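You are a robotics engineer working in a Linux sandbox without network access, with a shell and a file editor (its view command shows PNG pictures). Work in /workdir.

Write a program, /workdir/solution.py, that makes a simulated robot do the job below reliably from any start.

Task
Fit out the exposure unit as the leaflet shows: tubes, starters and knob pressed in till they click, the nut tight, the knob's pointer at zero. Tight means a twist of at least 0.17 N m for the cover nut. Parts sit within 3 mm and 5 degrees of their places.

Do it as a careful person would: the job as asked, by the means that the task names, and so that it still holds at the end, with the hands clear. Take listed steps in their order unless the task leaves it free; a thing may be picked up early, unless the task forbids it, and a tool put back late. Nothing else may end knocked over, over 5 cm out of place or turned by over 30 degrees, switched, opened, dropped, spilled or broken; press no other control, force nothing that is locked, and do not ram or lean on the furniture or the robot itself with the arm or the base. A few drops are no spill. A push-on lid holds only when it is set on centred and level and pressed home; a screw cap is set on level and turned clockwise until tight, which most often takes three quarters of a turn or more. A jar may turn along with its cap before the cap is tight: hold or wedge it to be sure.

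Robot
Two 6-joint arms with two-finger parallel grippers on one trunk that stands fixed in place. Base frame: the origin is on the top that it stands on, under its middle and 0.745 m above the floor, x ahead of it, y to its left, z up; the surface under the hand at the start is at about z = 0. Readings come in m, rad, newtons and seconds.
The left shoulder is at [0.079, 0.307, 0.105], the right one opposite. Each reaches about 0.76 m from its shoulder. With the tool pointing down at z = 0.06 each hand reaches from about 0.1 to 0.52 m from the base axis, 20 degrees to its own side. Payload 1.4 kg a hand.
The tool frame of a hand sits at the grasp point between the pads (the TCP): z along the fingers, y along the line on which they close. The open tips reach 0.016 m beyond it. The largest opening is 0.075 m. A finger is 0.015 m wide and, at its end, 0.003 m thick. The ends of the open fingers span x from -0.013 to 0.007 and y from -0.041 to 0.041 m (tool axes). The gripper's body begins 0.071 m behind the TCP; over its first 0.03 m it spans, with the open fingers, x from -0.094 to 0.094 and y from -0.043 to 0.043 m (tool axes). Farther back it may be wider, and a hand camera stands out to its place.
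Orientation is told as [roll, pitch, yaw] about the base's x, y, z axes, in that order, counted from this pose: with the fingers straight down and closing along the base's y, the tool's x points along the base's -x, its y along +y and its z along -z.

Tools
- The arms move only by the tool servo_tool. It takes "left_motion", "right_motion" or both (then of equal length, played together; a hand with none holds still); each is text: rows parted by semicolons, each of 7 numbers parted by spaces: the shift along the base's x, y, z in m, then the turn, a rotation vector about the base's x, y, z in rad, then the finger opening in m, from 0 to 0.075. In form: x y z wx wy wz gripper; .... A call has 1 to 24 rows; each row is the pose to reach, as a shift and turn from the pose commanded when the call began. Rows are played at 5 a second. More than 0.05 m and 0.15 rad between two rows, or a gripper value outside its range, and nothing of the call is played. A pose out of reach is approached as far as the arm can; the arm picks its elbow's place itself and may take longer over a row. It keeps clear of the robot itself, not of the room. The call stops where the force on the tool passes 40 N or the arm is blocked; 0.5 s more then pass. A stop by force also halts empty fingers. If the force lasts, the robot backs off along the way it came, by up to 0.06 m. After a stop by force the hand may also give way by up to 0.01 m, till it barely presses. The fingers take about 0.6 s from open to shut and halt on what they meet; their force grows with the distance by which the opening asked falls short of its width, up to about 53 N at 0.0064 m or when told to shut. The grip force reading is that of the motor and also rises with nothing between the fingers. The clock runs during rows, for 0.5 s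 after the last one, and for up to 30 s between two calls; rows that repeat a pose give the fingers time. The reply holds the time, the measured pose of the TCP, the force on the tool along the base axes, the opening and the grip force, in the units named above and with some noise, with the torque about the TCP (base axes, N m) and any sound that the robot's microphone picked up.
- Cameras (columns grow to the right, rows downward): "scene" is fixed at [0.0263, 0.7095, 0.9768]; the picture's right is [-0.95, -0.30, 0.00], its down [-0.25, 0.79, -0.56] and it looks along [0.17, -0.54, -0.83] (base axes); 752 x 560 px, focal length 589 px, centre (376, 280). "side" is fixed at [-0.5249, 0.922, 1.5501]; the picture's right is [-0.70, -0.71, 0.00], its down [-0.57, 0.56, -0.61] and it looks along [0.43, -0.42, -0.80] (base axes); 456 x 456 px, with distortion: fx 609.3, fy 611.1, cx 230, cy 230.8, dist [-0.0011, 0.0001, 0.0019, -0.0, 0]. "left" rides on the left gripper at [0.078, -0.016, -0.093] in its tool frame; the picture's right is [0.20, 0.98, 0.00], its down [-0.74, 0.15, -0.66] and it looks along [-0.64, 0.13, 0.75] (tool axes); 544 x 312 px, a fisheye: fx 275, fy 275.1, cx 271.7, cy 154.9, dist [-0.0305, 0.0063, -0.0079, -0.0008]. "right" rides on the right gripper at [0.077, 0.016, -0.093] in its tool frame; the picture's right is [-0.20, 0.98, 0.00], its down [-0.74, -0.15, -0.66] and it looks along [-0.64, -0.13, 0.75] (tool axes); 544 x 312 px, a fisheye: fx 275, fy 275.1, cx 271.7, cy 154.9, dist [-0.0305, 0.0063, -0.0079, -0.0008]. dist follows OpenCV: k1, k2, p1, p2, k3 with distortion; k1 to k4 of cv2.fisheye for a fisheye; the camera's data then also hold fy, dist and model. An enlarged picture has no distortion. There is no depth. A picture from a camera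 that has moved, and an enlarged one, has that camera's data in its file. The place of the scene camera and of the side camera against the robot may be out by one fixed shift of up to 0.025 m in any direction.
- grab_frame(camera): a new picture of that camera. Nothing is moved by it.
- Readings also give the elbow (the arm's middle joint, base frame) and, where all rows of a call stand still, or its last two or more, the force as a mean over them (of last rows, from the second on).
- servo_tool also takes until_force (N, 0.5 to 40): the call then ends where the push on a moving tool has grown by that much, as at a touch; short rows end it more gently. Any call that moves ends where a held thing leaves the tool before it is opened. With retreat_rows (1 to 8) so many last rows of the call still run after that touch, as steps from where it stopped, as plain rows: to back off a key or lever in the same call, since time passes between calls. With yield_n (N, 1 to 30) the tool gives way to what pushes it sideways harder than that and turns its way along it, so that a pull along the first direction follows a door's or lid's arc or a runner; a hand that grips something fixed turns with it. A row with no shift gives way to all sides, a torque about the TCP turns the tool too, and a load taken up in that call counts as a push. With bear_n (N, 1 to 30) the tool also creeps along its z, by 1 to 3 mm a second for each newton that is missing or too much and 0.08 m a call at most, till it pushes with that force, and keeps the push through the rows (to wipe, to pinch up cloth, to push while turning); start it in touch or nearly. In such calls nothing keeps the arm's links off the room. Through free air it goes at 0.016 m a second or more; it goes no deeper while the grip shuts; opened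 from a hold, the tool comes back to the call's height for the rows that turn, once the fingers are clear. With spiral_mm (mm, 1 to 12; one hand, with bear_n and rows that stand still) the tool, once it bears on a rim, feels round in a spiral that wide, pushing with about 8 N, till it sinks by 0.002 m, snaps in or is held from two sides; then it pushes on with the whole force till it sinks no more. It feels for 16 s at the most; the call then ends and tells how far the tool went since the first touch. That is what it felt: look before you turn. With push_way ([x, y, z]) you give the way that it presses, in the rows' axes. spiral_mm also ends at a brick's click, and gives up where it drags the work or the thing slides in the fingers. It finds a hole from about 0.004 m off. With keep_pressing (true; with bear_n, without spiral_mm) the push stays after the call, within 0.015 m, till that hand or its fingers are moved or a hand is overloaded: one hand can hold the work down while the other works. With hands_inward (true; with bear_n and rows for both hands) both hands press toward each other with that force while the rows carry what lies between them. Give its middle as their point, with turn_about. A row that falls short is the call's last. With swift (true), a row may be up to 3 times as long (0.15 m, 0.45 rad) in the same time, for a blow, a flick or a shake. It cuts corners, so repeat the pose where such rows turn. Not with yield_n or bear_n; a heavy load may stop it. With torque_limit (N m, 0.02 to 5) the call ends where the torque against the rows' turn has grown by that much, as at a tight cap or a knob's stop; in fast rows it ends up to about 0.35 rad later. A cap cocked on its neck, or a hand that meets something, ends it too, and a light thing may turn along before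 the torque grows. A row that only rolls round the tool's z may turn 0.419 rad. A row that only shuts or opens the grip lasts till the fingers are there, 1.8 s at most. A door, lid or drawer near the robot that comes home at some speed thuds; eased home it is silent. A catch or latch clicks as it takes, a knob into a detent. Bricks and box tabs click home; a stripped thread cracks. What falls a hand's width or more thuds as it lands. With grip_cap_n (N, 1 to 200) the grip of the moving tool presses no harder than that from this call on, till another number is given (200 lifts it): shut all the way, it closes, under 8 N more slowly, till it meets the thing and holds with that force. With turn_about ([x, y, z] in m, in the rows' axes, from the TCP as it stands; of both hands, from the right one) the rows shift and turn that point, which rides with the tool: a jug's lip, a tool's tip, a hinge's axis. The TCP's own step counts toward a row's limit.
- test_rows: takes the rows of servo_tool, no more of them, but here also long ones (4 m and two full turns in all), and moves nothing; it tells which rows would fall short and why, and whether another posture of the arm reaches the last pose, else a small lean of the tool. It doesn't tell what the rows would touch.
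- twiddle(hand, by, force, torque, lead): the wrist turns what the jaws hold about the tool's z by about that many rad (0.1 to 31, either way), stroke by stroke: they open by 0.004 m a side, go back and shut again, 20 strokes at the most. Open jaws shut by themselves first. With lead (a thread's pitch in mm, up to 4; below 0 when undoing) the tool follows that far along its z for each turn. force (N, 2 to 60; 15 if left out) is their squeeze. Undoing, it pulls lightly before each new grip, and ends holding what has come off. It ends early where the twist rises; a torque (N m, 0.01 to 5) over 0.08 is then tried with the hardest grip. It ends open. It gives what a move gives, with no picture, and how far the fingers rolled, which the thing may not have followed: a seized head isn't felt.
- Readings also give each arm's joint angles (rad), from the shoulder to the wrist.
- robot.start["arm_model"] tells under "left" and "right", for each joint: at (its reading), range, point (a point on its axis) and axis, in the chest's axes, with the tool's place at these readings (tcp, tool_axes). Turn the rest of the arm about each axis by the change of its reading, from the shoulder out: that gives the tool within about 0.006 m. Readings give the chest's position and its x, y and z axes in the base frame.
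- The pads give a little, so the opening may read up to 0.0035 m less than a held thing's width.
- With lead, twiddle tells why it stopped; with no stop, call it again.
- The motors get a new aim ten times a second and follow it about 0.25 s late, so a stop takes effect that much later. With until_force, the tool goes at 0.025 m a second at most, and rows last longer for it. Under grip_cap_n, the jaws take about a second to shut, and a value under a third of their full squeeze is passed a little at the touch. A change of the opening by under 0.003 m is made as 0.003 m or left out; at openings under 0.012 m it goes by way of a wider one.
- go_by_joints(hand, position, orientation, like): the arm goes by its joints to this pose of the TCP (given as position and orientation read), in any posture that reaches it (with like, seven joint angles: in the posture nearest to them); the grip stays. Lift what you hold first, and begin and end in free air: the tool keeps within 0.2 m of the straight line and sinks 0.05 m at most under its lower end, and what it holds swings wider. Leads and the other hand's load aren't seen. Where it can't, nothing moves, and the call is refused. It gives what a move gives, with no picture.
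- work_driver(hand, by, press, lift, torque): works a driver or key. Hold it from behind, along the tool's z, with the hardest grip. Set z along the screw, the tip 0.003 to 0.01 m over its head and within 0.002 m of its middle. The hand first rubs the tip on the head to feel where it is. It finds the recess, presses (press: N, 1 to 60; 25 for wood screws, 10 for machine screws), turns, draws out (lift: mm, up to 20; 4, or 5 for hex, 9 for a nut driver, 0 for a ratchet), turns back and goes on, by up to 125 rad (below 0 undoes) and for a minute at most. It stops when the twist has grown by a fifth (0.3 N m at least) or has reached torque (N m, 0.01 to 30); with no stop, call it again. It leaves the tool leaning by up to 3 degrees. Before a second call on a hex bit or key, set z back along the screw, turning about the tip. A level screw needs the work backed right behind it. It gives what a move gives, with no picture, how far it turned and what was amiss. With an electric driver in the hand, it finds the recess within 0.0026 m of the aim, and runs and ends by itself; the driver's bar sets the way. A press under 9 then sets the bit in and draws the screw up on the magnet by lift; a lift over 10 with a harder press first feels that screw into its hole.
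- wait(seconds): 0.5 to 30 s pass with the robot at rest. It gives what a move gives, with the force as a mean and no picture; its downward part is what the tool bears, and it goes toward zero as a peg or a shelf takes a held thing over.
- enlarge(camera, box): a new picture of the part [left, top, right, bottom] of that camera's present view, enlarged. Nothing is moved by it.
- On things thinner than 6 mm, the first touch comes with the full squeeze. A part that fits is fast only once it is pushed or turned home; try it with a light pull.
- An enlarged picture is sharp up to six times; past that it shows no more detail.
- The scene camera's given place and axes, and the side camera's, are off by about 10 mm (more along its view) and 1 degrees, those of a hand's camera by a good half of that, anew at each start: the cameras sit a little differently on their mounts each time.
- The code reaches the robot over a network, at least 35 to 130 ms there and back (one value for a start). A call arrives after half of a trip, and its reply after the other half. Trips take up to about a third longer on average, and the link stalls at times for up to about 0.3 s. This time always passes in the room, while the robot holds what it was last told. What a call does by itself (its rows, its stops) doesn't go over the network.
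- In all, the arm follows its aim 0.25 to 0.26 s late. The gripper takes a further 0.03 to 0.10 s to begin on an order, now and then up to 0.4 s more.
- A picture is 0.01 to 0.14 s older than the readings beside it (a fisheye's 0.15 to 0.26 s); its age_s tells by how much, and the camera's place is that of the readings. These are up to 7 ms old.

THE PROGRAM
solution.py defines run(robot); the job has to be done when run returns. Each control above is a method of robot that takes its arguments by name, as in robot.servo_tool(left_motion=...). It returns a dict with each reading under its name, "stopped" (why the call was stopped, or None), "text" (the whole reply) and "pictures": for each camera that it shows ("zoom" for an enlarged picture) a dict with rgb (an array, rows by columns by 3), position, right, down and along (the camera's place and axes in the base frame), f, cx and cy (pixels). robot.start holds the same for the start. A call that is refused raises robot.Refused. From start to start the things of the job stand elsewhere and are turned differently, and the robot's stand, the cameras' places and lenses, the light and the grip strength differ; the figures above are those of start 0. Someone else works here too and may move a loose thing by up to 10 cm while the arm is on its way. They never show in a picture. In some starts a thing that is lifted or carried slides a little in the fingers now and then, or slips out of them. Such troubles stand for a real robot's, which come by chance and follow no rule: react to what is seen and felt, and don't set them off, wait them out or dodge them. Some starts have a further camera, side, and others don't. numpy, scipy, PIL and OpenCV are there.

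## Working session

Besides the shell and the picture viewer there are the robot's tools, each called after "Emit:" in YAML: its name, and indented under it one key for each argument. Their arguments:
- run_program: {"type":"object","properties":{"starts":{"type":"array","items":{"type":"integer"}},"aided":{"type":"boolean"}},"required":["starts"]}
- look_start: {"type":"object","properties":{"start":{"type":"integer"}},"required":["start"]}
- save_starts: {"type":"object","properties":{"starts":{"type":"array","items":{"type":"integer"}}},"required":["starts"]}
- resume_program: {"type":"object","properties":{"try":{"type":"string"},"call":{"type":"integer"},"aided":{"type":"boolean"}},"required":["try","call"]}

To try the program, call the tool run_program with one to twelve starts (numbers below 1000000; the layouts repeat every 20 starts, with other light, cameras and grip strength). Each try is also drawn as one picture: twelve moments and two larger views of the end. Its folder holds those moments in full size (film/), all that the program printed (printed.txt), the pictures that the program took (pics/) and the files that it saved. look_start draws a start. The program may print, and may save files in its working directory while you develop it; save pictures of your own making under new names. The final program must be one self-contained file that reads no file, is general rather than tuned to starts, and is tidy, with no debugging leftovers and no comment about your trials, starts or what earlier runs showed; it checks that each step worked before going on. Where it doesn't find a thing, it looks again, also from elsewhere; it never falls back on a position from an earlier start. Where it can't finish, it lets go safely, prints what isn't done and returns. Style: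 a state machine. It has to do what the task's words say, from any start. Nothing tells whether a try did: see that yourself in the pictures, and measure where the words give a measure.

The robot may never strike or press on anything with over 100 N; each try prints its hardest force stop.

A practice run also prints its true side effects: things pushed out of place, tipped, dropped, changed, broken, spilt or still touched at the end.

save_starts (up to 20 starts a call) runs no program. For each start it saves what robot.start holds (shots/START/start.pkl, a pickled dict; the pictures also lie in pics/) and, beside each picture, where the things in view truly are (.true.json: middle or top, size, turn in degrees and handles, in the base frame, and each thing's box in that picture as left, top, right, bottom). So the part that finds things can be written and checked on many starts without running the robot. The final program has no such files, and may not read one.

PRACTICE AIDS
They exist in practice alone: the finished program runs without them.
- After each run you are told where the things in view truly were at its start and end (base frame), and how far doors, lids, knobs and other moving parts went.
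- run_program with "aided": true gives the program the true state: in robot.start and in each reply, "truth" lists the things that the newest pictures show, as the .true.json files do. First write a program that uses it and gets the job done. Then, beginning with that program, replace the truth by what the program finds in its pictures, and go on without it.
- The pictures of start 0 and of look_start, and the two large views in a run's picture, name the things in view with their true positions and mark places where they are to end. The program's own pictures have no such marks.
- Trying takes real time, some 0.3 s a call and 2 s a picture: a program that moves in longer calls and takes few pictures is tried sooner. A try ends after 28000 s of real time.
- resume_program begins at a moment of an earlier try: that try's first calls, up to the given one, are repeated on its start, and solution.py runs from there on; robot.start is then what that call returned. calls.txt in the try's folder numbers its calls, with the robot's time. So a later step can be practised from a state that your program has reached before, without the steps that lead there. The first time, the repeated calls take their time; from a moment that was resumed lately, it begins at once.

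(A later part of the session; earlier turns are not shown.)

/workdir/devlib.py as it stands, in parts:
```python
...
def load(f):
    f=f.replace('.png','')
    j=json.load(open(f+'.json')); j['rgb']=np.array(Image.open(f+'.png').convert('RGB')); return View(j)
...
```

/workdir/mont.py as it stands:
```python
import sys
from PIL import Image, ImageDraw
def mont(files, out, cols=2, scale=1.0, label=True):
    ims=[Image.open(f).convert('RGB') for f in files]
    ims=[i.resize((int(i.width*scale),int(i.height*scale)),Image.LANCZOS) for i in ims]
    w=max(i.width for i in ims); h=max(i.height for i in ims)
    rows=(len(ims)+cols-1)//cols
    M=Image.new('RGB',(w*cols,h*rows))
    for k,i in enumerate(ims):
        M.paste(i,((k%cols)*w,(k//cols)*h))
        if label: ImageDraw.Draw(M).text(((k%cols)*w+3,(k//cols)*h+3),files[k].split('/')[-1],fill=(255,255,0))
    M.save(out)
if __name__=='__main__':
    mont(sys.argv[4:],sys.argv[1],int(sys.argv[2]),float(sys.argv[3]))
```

```bash
cd /workdir && sed -n 88,135p runs/010_start0/log.txt | cut -c1-230; sed -n 141,146p runs/010_start0/log.txt | cut -c1-230;  sed -n 186,190p runs/010_start0/log.txt | cut -c1-230; echo; sed -n 107,111p runs/010_start16/log.txt | cut -c1-230; sed -n 174,194p runs/010_start16/log.txt | cut -c1-230
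```

```text
[122] STATE fetch t 395 cpu 138 tube left cost 0.3 (-129.4 326.1 19.6) -> (-29.0 41.0 27.0) grip (8.9 0.0 1.3) z [ 0.148  -0.1392 -0.9791]
[125]   fingers left (np.float64(0.027),) width 0.0272 0.0 moved (-0.2 -0.1 -0.2)(0.0 0.1 0.1)
[126]   fit f0126_025_tube sup 0.86 n 166 moved (-0.1 -2.8 3.1)(-1.2 0.0 0.1) pri (5.5 4.6 4.4) post (0.1 2.4 0.8)
[126] TROUBLE Trouble('the left arm cannot reach there')
[126] STATE recover
[127]   fingers left (0.0392,) width 0.0391 0.1 moved (0.2 0.5 -0.6)(0.0 -0.1 0.0)
[129]   fingers right (0.029500000000000002,) width 0.0295 0.0 moved (-0.9 -1.1 -0.8)(0.0 0.2 -0.5)
[130] STATE survey t 414 cpu 139
[132]  LOOK (-129.2 324.0 10.0) left
[133]  NOTE tube (-128.4 327.9 18.5) up -0.00 sup 0.91 truth-est (0.4 -2.9 0.5) yaw -90.0 tilt 0
[133] STATE choose t 420 cpu 142
[133] STATE fetch t 420 cpu 142 tube left cost 0.7 (-57.4 326.1 15.6) -> (-29.0 41.0 27.0) grip (9.0 0.0 0.0) z [ 0.1494 -0.     -0.9888]
[135]   fingers left (np.float64(0.027),) width 0.0274 0.0 moved (0.3 0.4 -0.6)(-0.1 0.1 -0.2)
[136]   fit f0136_026_tube sup 0.87 n 156 moved (0.7 -0.7 7.2)(-0.6 -0.1 0.1) pri (4.9 4.5 4.4) post (0.1 2.3 0.9)
[137]   slide left (-0.1 -2.4 -20.3)(-0.5 -0.2 0.1) left (-1.1 -2.3 -0.2)(-0.5 -0.1 0.1) F [-0.8  0.3  0.4]
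[138]   fit f0138_027_tube sup 0.87 n 157 moved (0.2 0.0 -0.3)(0.2 0.0 0.0) pri (2.7 2.4 1.8) post (0.1 1.6 0.7)
[139]   slide left (-0.8 -2.3 -20.5)(-0.3 -0.1 0.2) left (-1.6 0.4 0.0)(-0.1 0.2 0.2) F [0.3 1.  1.1]
[141]   home left (-1.6 0.4 0.0)(-0.1 0.2 0.2) -> (0.5 0.4 0.7)(0.3 -0.0 -0.4) in 2
[142]   fingers left (0,) width 0.0144 52.6 moved (0.1 0.2 -0.2)(0.0 -0.1 -0.1)
[143]   slide left (0.0 0.0 40.0)(0.0 0.0 0.0) left (2.8 2.2 0.4)(0.5 -0.7 0.3) F [-1.  -0.8 -2.2]
[144]   fit f0144_028_tube sup 0.92 n 87 moved (0.4 -0.0 -0.5)(-0.0 -1.0 -0.1) pri (0.4 1.1 1.0) post (0.1 1.0 0.6)
[144]   HOLD (-30.7 282.3 33.5)(177.6 -0.0 -21.9) grip (-0.3 -0.4 -0.4)(0.2 -0.3 1.0) truth-est (0.7 -0.3 -2.5) yaw -90.0 tilt 2
[144] STATE seat t 439 cpu 144
[150]   fit f0150_029_unit sup 0.77 n 236 moved (0.0 -0.1 -0.4)(-0.1 0.0 0.2) pri (1.0 1.1 0.8) post (0.2 0.5 0.3)
[151]   fit f0151_030_unit sup 0.77 n 267 moved (0.1 -0.2 -0.0)(-0.0 0.0 0.1) pri (0.2 0.5 0.3) post (0.1 0.3 0.2)
[151]   fit f0151_031_tube sup 0.96 n 88 moved (0.1 -0.1 -0.1)(-0.8 -0.1 -0.0) pri (0.4 1.1 1.0) post (0.2 1.0 0.6)
[151]   HOLD (-0.7 1.0 41.5)(-0.7 0.0 -0.4) grip (-0.1 -0.4 -0.5)(0.0 -1.0 0.8) truth-est (0.7 -3.0 -2.5) yaw 90.0 tilt 11
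[152]   slide left (0.7 -1.2 -17.0)(0.7 -0.0 0.4) left (-0.6 0.7 -1.3)(0.2 0.3 0.2) F [0.8 0.6 1.7]
[153]   fit f0153_032_unit sup 0.80 n 201 moved (0.1 -0.2 -0.5)(0.1 0.1 -0.0) pri (0.5 0.6 0.4) post (0.1 0.3 0.2)
[153]   fit f0153_033_tube sup 0.96 n 88 moved (-0.1 -0.1 0.2)(-0.4 0.2 -0.1) pri (0.4 1.1 1.0) post (0.2 1.0 0.6)
[153]   HOLD (0.3 -0.6 26.4)(-0.6 0.0 -0.3) grip (-0.3 -0.4 -0.6)(0.1 -1.4 1.0) truth-est (0.7 -2.4 -2.4) yaw 90.0 tilt 11
[155]   GROPE (-0.4 1.5 4.0)(-0.0 -0.0 -0.0) F [ 0.1 -2.7  4.4]
[155] STATE press t 467 cpu 146
[156]   PUSH 12 (0.6 2.9 5.4)(-0.3 0.0 -0.0) F [-0.7 -1.9 15.6]
[157]   TEXT servo_tool {} None ['heard: snap']
[157]   PUSH 18 (0.9 4.9 6.5)(-0.0 -0.0 0.1) F [-1.6 -0.6 21.3]
[158]   PUSH 23 (0.4 6.4 5.3)(0.4 -0.0 0.1) F [-1.7 -0.6 25.9]
[159]   PUSH 0 (-0.4 2.9 4.1)(-0.8 0.0 0.0) F [-3.1  0.   3. ]
[159] STATE release t 474 cpu 146
[161]   fingers left (0.0264,) width 0.0264 0.0 moved (0.4 0.4 -0.3)(0.1 -0.0 0.1)
[162] STATE check t 480 cpu 146
[163]   fit f0163_034_unit sup 0.73 n 226 moved (1.7 0.3 0.3)(-0.0 -0.3 0.2) pri (1.0 1.0 0.7) post (0.2 0.4 0.2)
[164]   fit f0164_035_tube sup 0.91 n 109 moved (-0.4 0.5 3.6)(1.4 0.0 0.6) pri (3.0 3.0 3.0) post (0.3 2.6 1.1)
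[168]   fingers left (0.075,) width 0.0750 0.1 moved (-0.4 0.5 -0.4)(-0.1 0.1 0.2)
[168]  LOOK (-29.0 41.0 27.0) left
[169]   fit f0169_036_unit sup 0.67 n 310 moved (-0.1 -0.5 0.1)(-0.1 -0.1 -0.1) pri (1.6 1.1 1.3) post (0.3 0.4 0.6)
[170]   fit f0170_037_tube sup 0.86 n 127 moved (-0.4 -0.3 2.8)(-0.4 0.0 0.1) pri (3.0 3.0 3.0) post (0.4 1.8 1.9)
[170] TROUBLE Trouble('the tube does not sit in its place')
[172] STATE fetch t 497 cpu 148 tube left cost 0.7 (-128.4 327.9 18.5) -> (67.0 41.0 27.0) grip (9.0 0.0 0.0) z [ 0.1494  0.     -0.9888]
[175]   fingers left (np.float64(0.027),) width 0.0272 0.0 moved (-0.6 0.6 -0.3)(-0.1 -0.0 0.3)
[176]   fit f0176_038_tube sup 0.90 n 153 moved (-1.2 -2.3 3.0)(-0.6 0.0 -0.2) pri (4.3 4.3 4.1) post (0.1 2.3 1.0)
[176] TROUBLE Trouble('the left arm cannot reach there')
[176] STATE recover
[177]   fingers left (0.0392,) width 0.0391 0.1 moved (-0.1 -0.5 -0.2)(-0.1 0.1 -0.0)
[211] STATE fetch t 568 cpu 154 tube left cost 1.2 (-166.7 325.7 14.5) -> (-67.0 41.0 27.0) grip (8.7 0.0 2.5) z [ 0.     -0.2756 -0.9613]
[215]   fingers left (np.float64(0.027),) width 0.0272 0.1 moved (-0.3 -0.2 -0.1)(0.1 0.0 0.0)
[216]   fit f0216_051_tube sup 0.91 n 125 moved (2.8 -1.5 7.8)(1.7 -0.1 -1.0) pri (4.2 4.2 4.1) post (0.1 2.8 0.6)
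[216] TROUBLE Trouble('the left arm cannot reach there')
[216] STATE recover

[153] STATE fetch t 463 cpu 146 tube left cost 0.6 (-128.5 330.3 22.1) -> (-29.0 41.0 27.0) grip (8.9 0.0 1.3) z [ 0.148  -0.1392 -0.9791]
[157]   fingers left (np.float64(0.027),) width 0.0272 0.1 moved (-0.1 0.6 -0.1)(0.1 -0.1 0.0)
[158]   fit f0158_029_tube sup 0.92 n 166 moved (-1.1 -4.7 2.1)(-2.7 0.0 -0.4) pri (4.7 4.3 4.4) post (0.0 2.4 0.7)
[158] TROUBLE Trouble('the left arm cannot reach there')
[158] STATE recover
[249] STATE fetch t 699 cpu 165 tube left cost 0.5 (-164.8 330.3 21.3) -> (67.0 41.0 27.0) grip (8.7 0.0 -2.5) z [ 0.1436 -0.2756 -0.9505]
[252]   fingers left (np.float64(0.027),) width 0.0265 0.0 moved (-0.1 0.3 0.1)(-0.0 -0.1 -0.0)
[253]   fit f0253_039_tube sup 0.92 n 166 moved (-0.2 -4.2 3.4)(-1.3 0.0 -0.3) pri (4.2 4.2 4.1) post (0.0 2.4 0.6)
[253] TROUBLE Trouble('the tube is not where it was')
[253] STATE recover
[254]   fingers left (0.0385,) width 0.0385 0.1 moved (-0.0 0.7 0.0)(0.1 0.0 0.0)
[255] SKIP tube
[255] STATE choose t 710 cpu 166
[255] STATE fetch t 710 cpu 166 tube left cost 1.5 (-53.8 337.6 13.2) -> (29.0 41.0 27.0) grip (8.9 0.0 49.3) z [ 0.     -0.1392 -0.9903]
[257]   fingers left (np.float64(0.027),) width 0.0275 0.0 moved (0.3 0.3 -0.4)(0.0 -0.0 0.0)
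[258]   fit f0258_040_tube sup 0.86 n 190 moved (-2.0 -10.9 9.5)(0.5 0.1 0.5) pri (4.2 4.2 4.1) post (0.1 0.3 0.6)
[258] TROUBLE Trouble('the left arm cannot reach there')
[258] STATE recover
[259]   fingers left (0.0395,) width 0.0395 0.0 moved (0.5 0.4 0.9)(-0.0 0.0 0.1)
[260] SKIP tube
[260] STATE choose t 718 cpu 167
[260] STATE fetch t 718 cpu 167 tube left cost 1.4 (-130.6 327.1 14.6) -> (-67.0 41.0 27.0) grip (8.9 0.0 1.3) z [ 0.     -0.1392 -0.9903]
[262]   fingers left (np.float64(0.027),) width 0.0275 0.0 moved (0.2 0.0 0.3)(-0.0 -0.3 -0.2)
[263]   fit f0263_041_tube sup 0.89 n 175 moved (2.1 -1.3 9.9)(2.2 -0.0 -1.1) pri (4.2 4.2 4.1) post (0.1 2.3 0.7)
[263] TROUBLE Trouble('the left arm cannot reach there')
[263] STATE recover
```

```bash
cd /workdir && sed -n 195,250p runs/010_start0/log.txt | grep -vE "fit f" | cut -c1-200; echo; sed -n 280,302p runs/010_start0/log.txt | cut -c1-200
```

```text
[220] STATE fetch t 591 cpu 156 starter right cost 0.2 (-83.9 -328.9 14.2) -> (24.0 -122.0 25.5) grip (2.5 0.0 18.7) z [ 0.2662  0.0713 -0.9613]
[223]   fingers right (np.float64(0.033),) width 0.0334 0.1 moved (-0.4 1.9 -0.8)(0.0 -0.1 0.5)
[225]   slide right (-0.0 -1.1 -24.6)(0.9 -0.7 -0.1) left (-0.0 0.5 -1.9)(0.1 0.5 -0.2) F [2.3 0.9 1.1]
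[227]   slide right (-0.0 0.3 -20.8)(-0.6 1.3 -0.2) left (0.7 0.9 0.4)(-0.1 -0.3 -0.0) F [ 0.6 -0.6  1.5]
[227]   home right (0.8 0.9 0.5)(-0.1 -0.3 -0.0) -> (0.8 0.9 0.5)(-0.1 -0.3 -0.0) in 0
[228]   fingers right (0,) width 0.0199 53.2 moved (-0.1 -0.2 -0.2)(-0.4 -0.1 -0.0)
[229]   slide right (0.0 0.0 40.0)(0.0 0.0 0.0) left (-1.2 -2.3 -2.3)(-0.5 0.7 -0.1) F [ 0.5  0.1 -1.6]
[230]   HOLD (-107.3 -204.8 32.6)(-0.2 -0.4 -0.0) grip (1.9 -0.1 -0.2)(-0.3 -0.8 0.0) truth-est (-0.7 -1.2 1.9) yaw -90.0 tilt 1
[230] STATE seat t 610 cpu 158
[234]   HOLD (1.5 -2.4 39.3)(-0.1 -0.7 0.0) grip (2.5 -0.1 0.1)(0.2 -2.0 0.6) truth-est (-0.5 0.4 0.2) yaw -120.0 tilt 1
[235]   slide right (-1.3 2.4 -28.3)(0.1 0.7 0.0) left (1.1 1.9 1.6)(0.4 -0.2 -0.1) F [ 0.  -0.5  0.2]
[236]   HOLD (0.2 -1.3 9.5)(0.5 -1.6 -0.0) grip (3.5 -0.0 0.8)(0.6 -3.7 1.0) truth-est (-1.2 -0.7 1.0) yaw -120.0 tilt 1
[240]   home right (-0.2 1.3 1.5)(-0.5 1.6 0.0) -> (0.5 0.3 1.4)(-0.6 1.5 -0.6) in 4
[241]   HOLD (-0.4 -0.5 9.6)(0.7 -1.5 0.0) grip (3.5 -0.0 0.8)(0.7 -3.7 1.2) truth-est (-1.6 -0.5 0.9) yaw -120.0 tilt 1
[245]   home right (0.4 0.5 1.4)(-0.7 1.5 0.0) -> (1.1 -0.0 -0.1)(-1.1 1.4 1.7) in 4
[246]   GROPE (0.5 1.1 6.5)(0.4 -0.7 -0.0) F [-3.2 -2.1  1.1]
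[247]   TEXT servo_tool {'bear_n': 8, 'spiral_mm': 4, 'push_way': [0, 0, -1]} None ['the right tool went since the first touch: [-0.0004, -0.0001, 0.0]']
[247]   FEEL (-1.4 1.9 5.6)(1.2 -1.7 -0.0) F [-2.  -4.5  9.8]
[249]   slide right (0.0 0.0 39.4)(0.0 0.0 0.0) left (3.2 -0.0 17.0)(1.0 -1.2 -0.4) F [-1.7 -1.5 -1.9]
[254]   HOLD (-6.5 -3.1 22.3)(-2.3 1.8 -0.0) grip (3.3 -0.3 0.6)(-0.4 -3.9 0.4) truth-est (-1.5 0.1 1.2) yaw -119.0 tilt 5
[255]   slide right (5.9 2.3 -11.4)(2.3 -1.8 -0.0) left (8.5 3.8 4.0)(0.9 -2.1 -0.3) F [1.5 2.1 4. ]
[256]   HOLD (-8.6 -4.4 7.0)(-1.0 1.9 -0.0) grip (3.4 -0.4 0.7)(-0.6 -4.0 0.5) truth-est (-1.4 0.4 1.5) yaw -119.0 tilt 5
[260]   home right (8.6 4.4 4.0)(1.0 -1.9 0.0) -> (1.5 0.7 -0.1)(-1.1 -0.0 -0.6) in 4
[261]   HOLD (-1.9 -0.5 10.9)(2.0 0.6 0.0) grip (3.4 -0.1 0.7)(0.5 -3.8 0.9) truth-est (-1.1 -0.5 1.6) yaw -118.0 tilt 3
[265]   home right (1.9 0.5 0.1)(-2.0 -0.6 -0.0) -> (-0.7 -0.4 -0.2)(-2.1 -0.0 -1.3) in 4
[266]   GROPE (-1.5 1.3 5.2)(0.3 0.1 -0.0) F [-0.9 -2.4 12.5]
[267]   TEXT servo_tool {'bear_n': 8, 'spiral_mm': 4, 'push_way': [0, 0, -1]} None ['the right tool went since the first touch: [-0.0004, 0.0, 0.0]']
[267]   FEEL (-1.2 1.2 5.1)(0.6 -1.0 0.0) F [-1.8 -2.6  8.9]
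[269]   slide right (0.0 0.0 39.9)(0.0 0.0 0.0) left (5.5 5.5 19.6)(1.8 -2.0 0.1) F [-1.7 -2.1 -1.1]
[274]   HOLD (-17.1 -13.6 38.6)(-3.2 4.5 0.0) grip (3.0 -0.1 0.1)(0.6 -2.9 1.4) truth-est (-0.9 -0.4 0.9) yaw -119.0 tilt 8
[275]   slide right (15.6 12.5 -27.9)(3.2 -4.5 0.0) left (16.3 13.1 -26.7)(1.0 -2.2 0.0) F [-0.6 -3.4 20. ]
[276]   HOLD (-16.9 -13.5 38.2)(-0.7 2.6 0.0) grip (3.1 -0.1 0.2)(0.9 -2.5 1.6) truth-est (-1.1 0.5 1.3) yaw -119.0 tilt 5
[279]   TEXT servo_tool {} stopped in row 3 (right hand): the arm was blocked (hand on something outside); the commanded pose is now the measured one ['stopped in row 3 (right hand): the arm was block
[279] TROUBLE Trouble('the right arm was stopped: stopped in row 3 (right hand): the arm was blocked (hand on something outside); the commanded pose is now the measured one')

[319]   slide right (1.0 0.1 -29.3)(0.1 0.8 -0.0) left (0.2 -0.0 -5.6)(-0.3 0.4 0.0) F [-0.8  0.4  1.4]
[320]   fit f0320_081_unit sup 0.63 n 598 moved (0.1 0.0 0.0)(-0.0 -0.0 0.0) pri (0.7 0.6 0.5) post (0.2 0.1 0.2)
[320]   fit f0320_082_starter sup 0.60 n 85 moved (1.1 0.3 -0.7)(0.4 -2.2 0.2) pri (1.3 0.7 1.0) post (0.3 0.1 0.2)
[320]   HOLD (0.9 0.4 15.9)(0.7 -2.6 -0.0) grip (0.8 -0.0 0.5)(-0.0 -3.6 0.0) truth-est (-0.9 -0.4 0.6) yaw -70.0 tilt 0
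[324]   home right (-0.9 -0.4 -4.9)(-0.7 2.6 -0.0) -> (0.1 1.0 3.8)(-0.6 1.4 -1.3) in 4
[325]   fit f0325_083_unit sup 0.60 n 483 moved (0.2 0.0 0.0)(0.0 -0.0 0.0) pri (0.6 0.5 0.5) post (0.2 0.1 0.2)
[325]   fit f0325_084_starter sup 0.61 n 67 moved (0.4 0.1 -0.2)(0.6 -0.1 -0.6) pri (1.3 0.7 1.0) post (0.4 0.1 0.3)
[325]   HOLD (0.1 -1.0 7.0)(1.2 -1.5 -0.0) grip (1.2 -0.0 0.7)(0.6 -3.8 0.6) truth-est (-1.1 -0.0 1.5) yaw -69.0 tilt 1
[326]   home right (-0.1 1.0 4.1)(-1.2 1.5 0.0) -> (0.1 -0.1 -0.2)(-2.0 1.7 -0.0) in 1
[327]   GROPE (0.9 1.6 5.5)(0.7 -1.2 -0.0) F [-2.6 -2.9 -1.1]
[328]   TEXT servo_tool {'bear_n': 8, 'spiral_mm': 4, 'push_way': [0, 0, -1]} None ['the right tool went since the first touch: [0.0, 0.0005, -0.0002]']
[328]   FEEL (2.6 0.8 -1.1)(-0.6 -2.0 -0.0) F [-0.1  0.6 10.7]
[328] STATE press t 831 cpu 177
[329]   TEXT servo_tool {} None ['heard: snap']
[329]   PUSH 12 (3.0 1.0 -1.1)(-0.6 -2.1 0.0) F [-3.3 -2.5 22. ]
[330]   PUSH 18 (2.0 -0.7 -4.4)(-1.2 -1.9 -0.0) F [-2.8 -1.7 26.9]
[331]   PUSH 0 (2.5 0.6 -2.3)(-0.6 -2.0 -0.0) F [-2.5 -2.3  9.1]
[331] STATE release t 837 cpu 177
[333]   fingers right (0.0318,) width 0.0317 0.0 moved (0.8 0.5 -16.2)(-0.5 0.6 -0.0)
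[334] STATE check t 842 cpu 177
[335]   fit f0335_085_unit sup 0.60 n 555 moved (1.3 -0.3 0.3)(0.0 -0.1 -0.1) pri (0.9 0.8 0.6) post (0.3 0.1 0.2)
[336]   fit f0336_086_starter sup 0.58 n 125 moved (0.5 0.1 -0.7)(0.3 -1.6 -0.0) pri (3.0 3.0 3.0) post (0.3 0.1 0.2)
[336]  RESULT starter truth-est (-0.0 0.0 0.5) yaw -67.0 tilt 0
```

```bash
cd /workdir && python3 - <<'E'
import json,glob
f=sorted(glob.glob('shots/0/pics/*.true.json'))
seen=set()
for g in f:
    d=json.load(open(g))
    for t in (d if isinstance(d,list) else d.get('things',d)):
        if t['name'] not in seen:
            seen.add(t['name']); print({k:v for k,v in t.items() if k!='box'})
E
ls runs/010_start0 | grep -v "^f0" ; ls runs/010_start0/pics | wc -l; cat runs/010_start0/printed.txt | tail -5
```

```text
{'name': 'reflector', 'centre': [0.472, -0.3, 0.021], 'size': [0.185, 0.189, 0.024], 'yaw': -106.0, 'tilt': 0, 'foot_top_z': [0.009, 0.033]}
{'name': 'timer cover', 'centre': [0.39, -0.117, 0.022], 'size': [0.076, 0.19, 0.026], 'yaw': -90.0, 'tilt': 0, 'foot_top_z': [0.009, 0.035]}
{'name': 'framed pane', 'centre': [0.506, 0.464, 0.018], 'size': [0.238, 0.19, 0.018], 'yaw': -87.0, 'tilt': 0, 'foot_top_z': [0.009, 0.027]}
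{'name': 'cover nut', 'centre': [0.177, -0.223, 0.017], 'size': [0.024, 0.024, 0.016], 'yaw': 39.0, 'tilt': 0, 'foot_top_z': [0.009, 0.025]}
{'name': 'timer knob', 'centre': [0.198, -0.288, 0.018], 'size': [0.03, 0.03, 0.018], 'yaw': -22.0, 'tilt': 0, 'foot_top_z': [0.009, 0.027]}
{'name': 'ultraviolet tube', 'centre': [0.166, 0.425, 0.028], 'size': [0.212, 0.015, 0.015], 'yaw': -90.0, 'tilt': 0, 'foot_top_z': [0.02, 0.036]}
{'name': 'lamp starter', 'centre': [0.289, -0.208, 0.02], 'size': [0.021, 0.021, 0.035], 'yaw': -168.0, 'tilt': 90, 'foot_top_z': [0.007, 0.032]}
{'name': 'tube rest', 'centre': [0.22, 0.425, 0.018], 'size': [0.14, 0.14, 0.018], 'yaw': -90.0, 'tilt': 0, 'foot_top_z': [0.009, 0.027]}
{'name': 'exposure unit job board', 'centre': [0.42, 0.1, 0.005], 'size': [0.94, 0.57, 0.009], 'yaw': -90.0, 'tilt': 0, 'foot_top_z': [0.0, 0.009]}
{'name': 'exposure unit', 'centre': [0.33, 0.1, 0.042], 'size': [0.33, 0.2, 0.066], 'yaw': -90.0, 'tilt': 0, 'foot_top_z': [0.009, 0.075]}
calls.txt
film
film.png
log.txt
pics
printed.txt
solution.py
366
Setback: no way was found to grip the nut.
Setback: no way was found to grip the knob.
Setback: no way was found to grip the knob.
The exposure unit is fitted out.
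calls 672 t 1559 cpu 287
```

```bash
cd /workdir && for s in 9 16; do echo == $s; awk '/STATE fetch/{p=($0 !~ /tube|reflector|pane/)} p' runs/010_start$s/log.txt | grep -E "STATE fetch|GROPE|PUSH|FEEL|snap|pop|OFFSET|TROUBLE|RESULT" | sed -E 's/STATE fetch t [0-9]+ cpu [0-9]+/F/; s/ +/ /g' | cut -c1-130; done
```

```text
== 9
[243] F starter right cost 0.1 (-82.9 -384.1 13.3) -> (-69.0 -122.0 25.5) grip (-1.3 0.0 18.9) z [ 0.1392 0. -0.9903]
[268] GROPE (-0.6 0.1 1.3)(0.3 0.4 0.0) F [1.8 0.9 2.7]
[269] PUSH 12 (-0.7 1.8 1.0)(0.8 0.3 0.0) F [ 3. 1.8 12.7]
[270] TEXT servo_tool {} None ['heard: snap']
[270] PUSH 18 (-1.3 3.0 0.2)(1.1 0.2 0.0) F [ 3.5 0.6 18. ]
[271] PUSH 23 (-3.0 2.7 -1.2)(1.0 0.5 0.0) F [ 2.1 1.6 21.8]
[272] PUSH 0 (-0.3 0.7 0.0)(0.6 -0.1 0.0) F [1.9 0.8 0.4]
[277] RESULT starter truth-est (0.0 0.0 0.5) yaw -89.0 tilt 0
[277] F starter right cost 6.8 (-119.7 -427.8 10.6) -> (16.3 -433.1 18.2) grip (-8.8 0.0 16.6) z [ 0.3186 0.6449 -0.6947]
[287] TROUBLE Trouble('the starter has slipped in the fingers')
[294] GROPE F [-0.8 2.3 6.9]
[300] F starter right cost 6.8 (-120.4 -209.6 10.6) -> (-116.9 -216.6 18.2) grip (-8.8 0.0 16.6) z [ 0.6342 -0.3394 -0.6947]
[316] GROPE F [-4. -0.1 6.7]
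[319] F starter right cost 0.2 (-117.3 -217.7 17.0) -> (-24.0 -122.0 25.5) grip (-1.3 0.0 18.9) z [ 0.1392 0. -0.9903]
[330] OFFSET
[343] GROPE (-2.2 0.9 1.9)(-0.1 0.4 -0.0) F [0.5 2.5 1.6]
[344] PUSH 12 (-1.8 2.6 1.3)(0.6 0.0 0.0) F [ 0.8 4.4 12.8]
[345] TEXT servo_tool {} None ['heard: snap']
[345] PUSH 18 (-2.2 3.6 0.6)(1.0 -0.0 0.0) F [ 1.3 3.1 17.3]
[346] PUSH 23 (-3.0 3.3 -0.2)(1.0 0.2 0.0) F [-0.1 1.9 20.2]
[347] PUSH 0 (-2.1 1.0 0.7)(0.6 -0.1 0.0) F [ 0.9 2.8 -0.5]
[352] RESULT starter truth-est (-0.0 0.0 0.5) yaw 121.0 tilt 0
[352] F starter right cost 7.3 (-149.3 -431.4 10.6) -> (-4.0 -441.6 18.2) grip (-8.8 0.0 16.6) z [ 0.4727 0.5422 -0.6947]
[365] TROUBLE Trouble('the starter has slipped in the fingers')
[372] GROPE F [2.4 2. 3. ]
[375] F starter right cost 8.5 (-43.3 -289.1 10.2) -> (63.2 -415.0 18.2) grip (-8.8 0.0 16.6) z [ 0.3377 0.6351 -0.6947]
[390] GROPE F [0. 0.3 2. ]
[393] F starter right cost 1.3 (62.5 -414.3 17.0) -> (69.0 -122.0 25.5) grip (2.5 0.0 18.7) z [ 0.2756 -0. -0.9613]
[404] OFFSET
[416] GROPE (-1.2 0.5 1.2)(0.2 0.4 0.0) F [4.1 1.8 1.9]
[417] PUSH 12 (-0.4 1.8 0.6)(0.7 -0.1 0.0) F [ 3.4 1.8 11.8]
[418] TEXT servo_tool {} None ['heard: snap']
[418] PUSH 18 (-1.1 2.9 -0.6)(0.9 -0.2 0.0) F [ 3.4 2.7 16.5]
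[419] PUSH 23 (-1.3 3.3 -1.7)(1.0 -0.2 0.0) F [ 3. 2.1 18.5]
[420] PUSH 0 (-1.2 0.7 -0.0)(0.5 -0.3 0.0) F [ 1.6 -0.6 -4.3]
[425] RESULT starter truth-est (0.0 0.0 0.5) yaw -102.0 tilt 0
[425] F timer cover right cost 0.7 (59.4 -216.9 13.0) -> (0.0 -122.0 60.0) grip (35.5 0.0 13.7) z [ 0.2756 0. -0.9613]
[454] GROPE (-0.6 -0.1 11.9)(0.3 -0.2 -0.1) F [1.8 1. 0.3]
[463] GROPE (-0.5 0.2 10.1)(0.0 0.2 0.0) F [1.1 0.3 0.5]
[477] GROPE (0.9 0.6 10.8)(0.0 0.1 -0.2) F [3.8 2.8 0.2]
[494] GROPE (-0.1 0.2 13.5)(0.3 -0.4 -0.2) F [-0.5 0.3 -0.3]
[496] TROUBLE Trouble('the timer cover does not go in')
[505] GROPE (46.4 -124.6 -47.2)(-0.2 0.1 1.3) F [2.3 1.2 4.4]
[510] F timer cover right cost 0.8 (46.2 -247.6 13.0) -> (0.0 -122.0 60.0) grip (46.3 0.0 13.2) z [ 0.4067 0. -0.9135]
[532] GROPE (-1.2 -1.3 18.8)(0.2 -0.2 0.4) F [1.2 1.2 8.8]
[533] FEEL (0.2 -0.5 -1.2)(0.6 -0.9 0.4) F [-1.2 1.1 2.4]
[542] TROUBLE Trouble('the timer cover does not sit in its place')
[542] RESULT timer cover truth-est (0.0 -1.0 0.0) yaw -90.0 tilt 0
[544] TROUBLE Trouble('no way was found to grip the nut')
[550] TROUBLE Trouble('no way was found to grip the nut')
[550] TROUBLE Trouble('no way was found to grip the knob')
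[554] TROUBLE Trouble('no way was found to grip the knob')
== 16
[265] F starter right cost 7.0 (-113.8 -244.6 10.6) -> (-7.6 -346.7 18.2) grip (-7.9 0.0 17.6) z [-0.0539 0.627 -0.7771]
[284] GROPE F [-0.4 -0.2 1.7]
[287] F starter left cost 0.3 (-9.1 -346.3 17.0) -> (-24.0 -122.0 25.5) grip (-3.7 0.0 18.2) z [ 0.3929 -0.1053 -0.9135]
[318] GROPE (0.9 -0.1 7.3)(-0.5 -0.4 0.0) F [ 1.7 -0.9 3.9]
[319] FEEL (2.9 0.2 7.2)(-2.3 -3.1 0.0) F [-5.9 2.8 9.2]
[338] GROPE (-0.3 2.0 8.1)(-0.1 -0.2 -0.0) F [0.6 0. 6.2]
[339] FEEL (2.3 2.6 8.1)(-2.0 -4.3 0.0) F [-3.6 1.9 8.8]
[358] GROPE (-0.3 1.3 7.5)(0.9 -0.2 -0.0) F [-3.5 1.2 17.4]
[359] FEEL (1.3 2.3 7.7)(-0.2 -1.3 0.0) F [-2.7 1.3 8.5]
[378] GROPE (1.4 2.8 7.9)(0.4 -1.1 0.0) F [0.2 0. 6.5]
[379] FEEL (3.2 2.2 8.1)(-1.4 -4.5 0.0) F [ 0.5 -1.2 9.2]
[381] TROUBLE Trouble('the starter does not go in')
[387] GROPE (-152.1 -6.9 -9.6)(3.5 -1.0 -0.0) F [-3.5 6.5 20.2]
[450] F starter left cost 0.4 (-174.9 -123.5 17.0) -> (-69.0 -122.0 25.5) grip (2.5 0.0 18.7) z [ 0.2756 -0. -0.9613]
[479] GROPE (-0.0 -4.1 7.9)(0.2 -0.3 -0.0) F [ 1.2 0.7 10.2]
[480] FEEL (1.7 -2.4 7.8)(-0.0 -1.5 0.0) F [-1.6 -1.3 8.7]
[498] GROPE (-1.3 1.5 6.9)(-0.1 -0.4 -0.0) F [-2.8 1.5 12.9]
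[499] FEEL (-1.6 1.5 6.7)(-0.4 -1.2 0.0) F [-0.4 -0.1 8.5]
[509] TROUBLE Trouble('the left arm was stopped: stopped in row 6 (left hand): the force on the tool passed its limit at 40 N (the
[516] GROPE (-19.6 -89.4 -6.1)(-0.4 -0.7 -0.0) F [ 0.9 2.4 10. ]
[519] F starter right cost 11.3 (-79.7 -368.4 10.6) -> (-19.0 -394.9 19.1) grip (-10.1 0.0 14.3) z [-0.2629 0.7541 -0.6018]
[530] TROUBLE Trouble('the starter has slipped in the fingers')
[538] TROUBLE in clear the right arm was stopped: stopped in row 8 (right hand): the force on the tool passed its limit at 40 N (t
[539] F starter right cost 13.0 (-96.0 -422.0 10.6) -> (-105.7 -312.9 10.7) grip (11.5 -3.3 0.0) z [ 0.0062 0.2756 -0.9613]
[559] GROPE F [-0.6 -0.3 4.5]
[562] F starter right cost 6.8 (-107.1 -312.9 10.7) -> (-124.7 -319.1 18.2) grip (-8.8 0.0 16.6) z [ 0.6383 -0.3318 -0.6947]
[577] GROPE F [ 0.8 -0.2 0.5]
[580] F starter left cost 0.8 (-125.6 -318.7 17.0) -> (24.0 -122.0 25.5) grip (2.5 0.0 18.7) z [ 0.2662 -0.0713 -0.9613]
[604] GROPE (-0.9 0.2 1.1)(-0.3 0.4 -0.0) F [-0.1 0.9 4.5]
[605] TEXT servo_tool {} None ['heard: snap']
[605] PUSH 12 (-0.1 -0.6 1.1)(-0.1 0.1 0.0) F [ 0.2 0.1 17.5]
[606] PUSH 18 (0.3 -0.8 1.5)(-0.1 -0.2 0.0) F [-0.4 0.2 22.9]
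[607] PUSH 0 (-1.2 -0.2 -0.0)(-0.1 0.1 -0.0) F [-1.2 0.3 4.3]
[612] RESULT starter truth-est (2.0 0.0 0.5) yaw 166.0 tilt 0
[612] TROUBLE Trouble('no starter was found')
[616] F timer cover left cost 1.3 (61.7 -215.5 13.0) -> (0.0 -122.0 60.0) grip (33.2 0.0 12.6) z [ 0.5299 0. -0.848 ]
[637] GROPE (0.2 0.0 12.6)(-0.1 -0.3 -0.1) F [ 0.1 -0.1 -0.3]
[647] GROPE (0.3 -0.3 10.5)(-0.2 -0.2 0.3) F [ 0.3 -0.9 0.7]
[659] GROPE (-0.4 -0.3 12.0)(0.0 -0.3 0.2) F [ 0.8 -0.5 0.1]
[670] GROPE (2.0 -1.1 18.5)(-0.2 -0.8 0.0) F [-0.5 0.5 5.4]
[671] FEEL (2.7 -2.3 18.2)(-1.9 -7.4 1.0) F [0.2 0.1 7.4]
[673] TROUBLE Trouble('the timer cover does not go in')
[679] GROPE (79.2 -141.3 -46.4)(0.4 0.8 -13.3) F [ 2.6 -2.8 1.1]
[687] F timer cover left cost 1.5 (81.1 -262.4 13.0) -> (0.0 -122.0 60.0) grip (33.2 0.0 12.6) z [ 0.5299 0. -0.848 ]
[715] GROPE (-0.8 -0.2 8.1)(0.1 -0.2 0.3) F [-0.1 0.8 -0.3]
[730] GROPE (0.5 -0.7 11.8)(-0.2 -0.1 0.2) F [ 0. -0.3 0.8]
[746] GROPE (0.7 -1.1 14.7)(-0.1 -0.3 -0.2) F [-0.1 0.2 -0.2]
[762] GROPE (2.2 -1.3 18.8)(-0.5 -1.1 -0.1) F [-1.4 0.2 4.9]
[763] FEEL (2.8 -0.4 18.0)(-1.9 -3.6 -0.7) F [-0.9 0. 7.2]
[765] TROUBLE Trouble('the timer cover does not go in')
[771] GROPE (21.3 -186.2 -46.1)(0.3 -0.3 -62.8) F [ 3.5 -4.1 0.5]
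[776] F nut left cost 0.7 (-165.9 -282.9 8.2) -> (0.0 -122.0 63.0) grip (0.0 0.0 12.0) z [ 0. 0. -1.]
[808] GROPE (-0.7 2.9 10.6)(0.8 -1.4 -0.0) F [-0.4 -1.7 10.8]
[809] FEEL (-0.3 2.8 10.0)(1.1 -4.5 -0.0) F [-1.1 -0.8 10.1]
[826] GROPE (-0.5 -0.9 5.1)(0.0 -0.2 -0.0) F [-0.6 -1.4 11.9]
[838] TROUBLE Trouble('the nut does not sit in its place')
[838] RESULT nut truth-est (2.0 0.0 6.0) yaw -157.0 tilt 0
[840] F knob right cost 0.5 (-175.9 -390.7 9.0) -> (-56.0 -122.0 64.0) grip (-5.1 -1.4 10.5) z [ 0.5119 0.1372 -0.848 ]
[851] TROUBLE Trouble('the knob has slipped in the fingers')
[856] GROPE (-85.0 -265.7 -54.9)(-0.7 0.7 -28.5) F [-2. 0.1 7.9]
[863] F knob right cost 0.4 (-142.8 -389.1 9.0) -> (-56.0 -122.0 64.0) grip (-2.9 -2.9 11.1) z [ 0.2876 0.2876 -0.9135]
[890] GROPE (-0.2 -1.1 -3.8)(-0.7 0.6 0.0) F [3.3 5.1 0.7]
[891] PUSH 12 (-11.3 -16.9 -24.0)(-4.8 3.3 0.3) F [1.3 1.2 1.7]
[892] PUSH 18 (-11.5 -16.3 -26.9)(-5.0 3.5 0.4) F [-2.1 -1.2 7.6]
[893] PUSH 23 (-11.8 -16.6 -27.2)(-5.1 3.6 0.5) F [-2.1 1.6 13. ]
[894] PUSH 28 (-8.0 -12.3 -34.8)(-4.9 3.1 0.5) F [ 0.1 2.7 16.3]
[895] PUSH 32 (-8.7 -13.5 -36.2)(-5.1 3.2 0.6) F [ 2.4 5.4 19.2]
[896] PUSH 0 (-3.0 -5.1 -10.1)(-1.6 1.4 0.2) F [-0.4 -0.1 -1.4]
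[896] TROUBLE Trouble('the knob did not click')
[902] GROPE (-90.0 -38.2 -53.8)(-0.2 0.0 17.1) F [-0.5 -1.4 4.1]
```

```bash
cd /workdir && grep -B3 "slipped" runs/010_start{0,9,16}/log.txt | grep -E "fit|fingers " | cut -c1-170; grep -B6 "cover does not sit" runs/010_start{0,9}/log.txt | grep fit | cut -c1-170; grep "fit f" runs/010_start9/log.txt | grep reflector | head -4 | cut -c1-170; python3 mont.py /tmp/m.png 4 0.55 $(ls runs/010_start9/f0287*|tail -1) $(ls runs/010_start9/f0365*|tail -1) $(ls runs/010_start0/f0456*|tail -1) $(ls runs/010_start16/f0530*|tail -1) $(ls runs/010_start16/f0851*|tail -1) $(ls runs/010_start0/f0241*starter*|tail -1) $(ls runs/010_start9/f0542*|tail -1) $(ls runs/010_start0/f0619*|tail -1)
```

```text
runs/010_start0/log.txt-[456]   fit f0456_116_starter sup 0.39 n 107 moved (0.0 -0.2 0.1)(-2.1 -0.6 0.1) pri (0.7 1.2 1.0) post (0.2 0.4 0.5)
runs/010_start0/log.txt-[456]   fit f0456_117_starter sup 0.40 n 107 moved (-0.4 0.8 1.3)(-2.6 -1.0 -1.8) pri (2.0 5.6 5.0) post (0.3 0.5 0.7)
runs/010_start9/log.txt-[287]   fit f0287_087_starter sup 0.34 n 86 moved (0.2 -0.4 0.2)(-0.6 0.0 0.2) pri (0.8 1.0 1.3) post (0.1 0.3 0.1)
runs/010_start9/log.txt-[287]   fit f0287_088_starter sup 0.34 n 87 moved (0.2 -0.5 0.2)(-0.7 -0.0 0.1) pri (2.8 4.7 5.8) post (0.1 0.4 0.1)
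runs/010_start9/log.txt-[365]   fit f0365_109_starter sup 0.36 n 85 moved (-0.2 0.2 -0.0)(-0.5 -0.2 -0.5) pri (0.6 1.1 1.2) post (0.1 0.4 0.1)
runs/010_start9/log.txt-[365]   fit f0365_110_starter sup 0.38 n 86 moved (0.0 -0.9 -0.0)(-3.0 1.2 1.0) pri (1.6 5.2 5.7) post (0.1 0.3 0.1)
runs/010_start16/log.txt-[530]   fit f0530_104_starter sup 0.36 n 87 moved (1.5 0.6 0.4)(0.2 -0.1 -1.0) pri (1.0 0.8 1.2) post (0.3 0.1 0.1)
runs/010_start16/log.txt-[530]   fit f0530_105_starter sup 0.32 n 93 moved (1.4 0.8 0.3)(-0.8 0.2 0.5) pri (4.7 3.2 5.6) post (0.3 0.2 0.2)
runs/010_start16/log.txt-[851]   fit f0851_229_knob sup 0.43 n 105 moved (-0.1 -0.4 0.3)(0.2 0.5 0.6) pri (0.6 1.0 1.0) post (0.1 0.4 0.2)
runs/010_start16/log.txt-[851]   fit f0851_230_knob sup 0.44 n 105 moved (0.0 -1.2 0.6)(-0.2 0.5 0.4) pri (2.1 4.9 5.1) post (0.1 0.4 0.2)
runs/010_start0/log.txt-[615]   fit f0615_163_unit sup 0.68 n 269 moved (-0.2 -1.6 -0.4)(-0.2 0.1 -0.3) pri (1.0 0.9 0.7) post (0.5 0.2 0.3)
runs/010_start0/log.txt-[616]   fit f0616_164_timercover sup 0.62 n 208 moved (-0.9 0.6 3.5)(-0.2 -0.2 -0.5) pri (3.0 3.0 3.0) post (0.5 0.1 0.3)
runs/010_start0/log.txt-[618]   fit f0618_165_unit sup 0.74 n 293 moved (-2.1 -1.0 -0.7)(-0.1 0.4 -0.2) pri (1.3 0.9 0.9) post (0.4 0.3 0.5)
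runs/010_start0/log.txt-[619]   fit f0619_166_timercover sup 0.78 n 207 moved (-1.3 0.3 5.1)(-2.1 0.0 -0.7) pri (3.0 3.0 3.0) post (0.2 0.1 0.5)
runs/010_start9/log.txt-[537]   fit f0537_175_unit sup 0.83 n 252 moved (-0.2 -0.2 0.0)(-0.0 -0.0 0.1) pri (1.0 0.9 0.7) post (0.4 0.2 0.3)
runs/010_start9/log.txt-[538]   fit f0538_176_timercover sup 0.61 n 175 moved (-0.5 0.5 2.8)(0.1 -1.8 0.1) pri (3.0 3.0 3.0) post (0.4 0.2 0.4)
runs/010_start9/log.txt-[541]   fit f0541_177_unit sup 0.84 n 248 moved (-0.3 -0.9 -1.2)(-0.2 0.1 0.0) pri (1.3 1.0 1.2) post (0.3 0.2 0.5)
runs/010_start9/log.txt-[542]   fit f0542_178_timercover sup 0.68 n 212 moved (1.0 -0.4 3.5)(0.9 1.6 0.4) pri (3.0 3.0 3.0) post (0.3 0.1 0.4)
[58]   fit f0058_015_reflector sup 0.72 n 282 moved (0.3 -2.4 1.3)(-1.1 0.3 0.6) pri (4.9 5.0 3.3) post (0.2 0.9 0.5)
[65]   fit f0065_016_reflector sup 0.66 n 316 moved (0.5 -0.5 -0.1)(-1.8 -0.0 0.3) pri (5.1 5.1 3.4) post (0.2 1.1 0.4)
[67]   fit f0067_017_reflector sup 0.72 n 313 moved (-0.2 1.4 0.1)(0.4 0.1 -0.1) pri (2.7 3.0 1.3) post (0.2 1.0 0.3)
[71]   fit f0071_018_reflector sup 0.71 n 286 moved (-0.2 -0.0 -0.3)(-0.3 0.3 0.0) pri (0.4 1.1 1.0) post (0.2 0.7 0.2)
```

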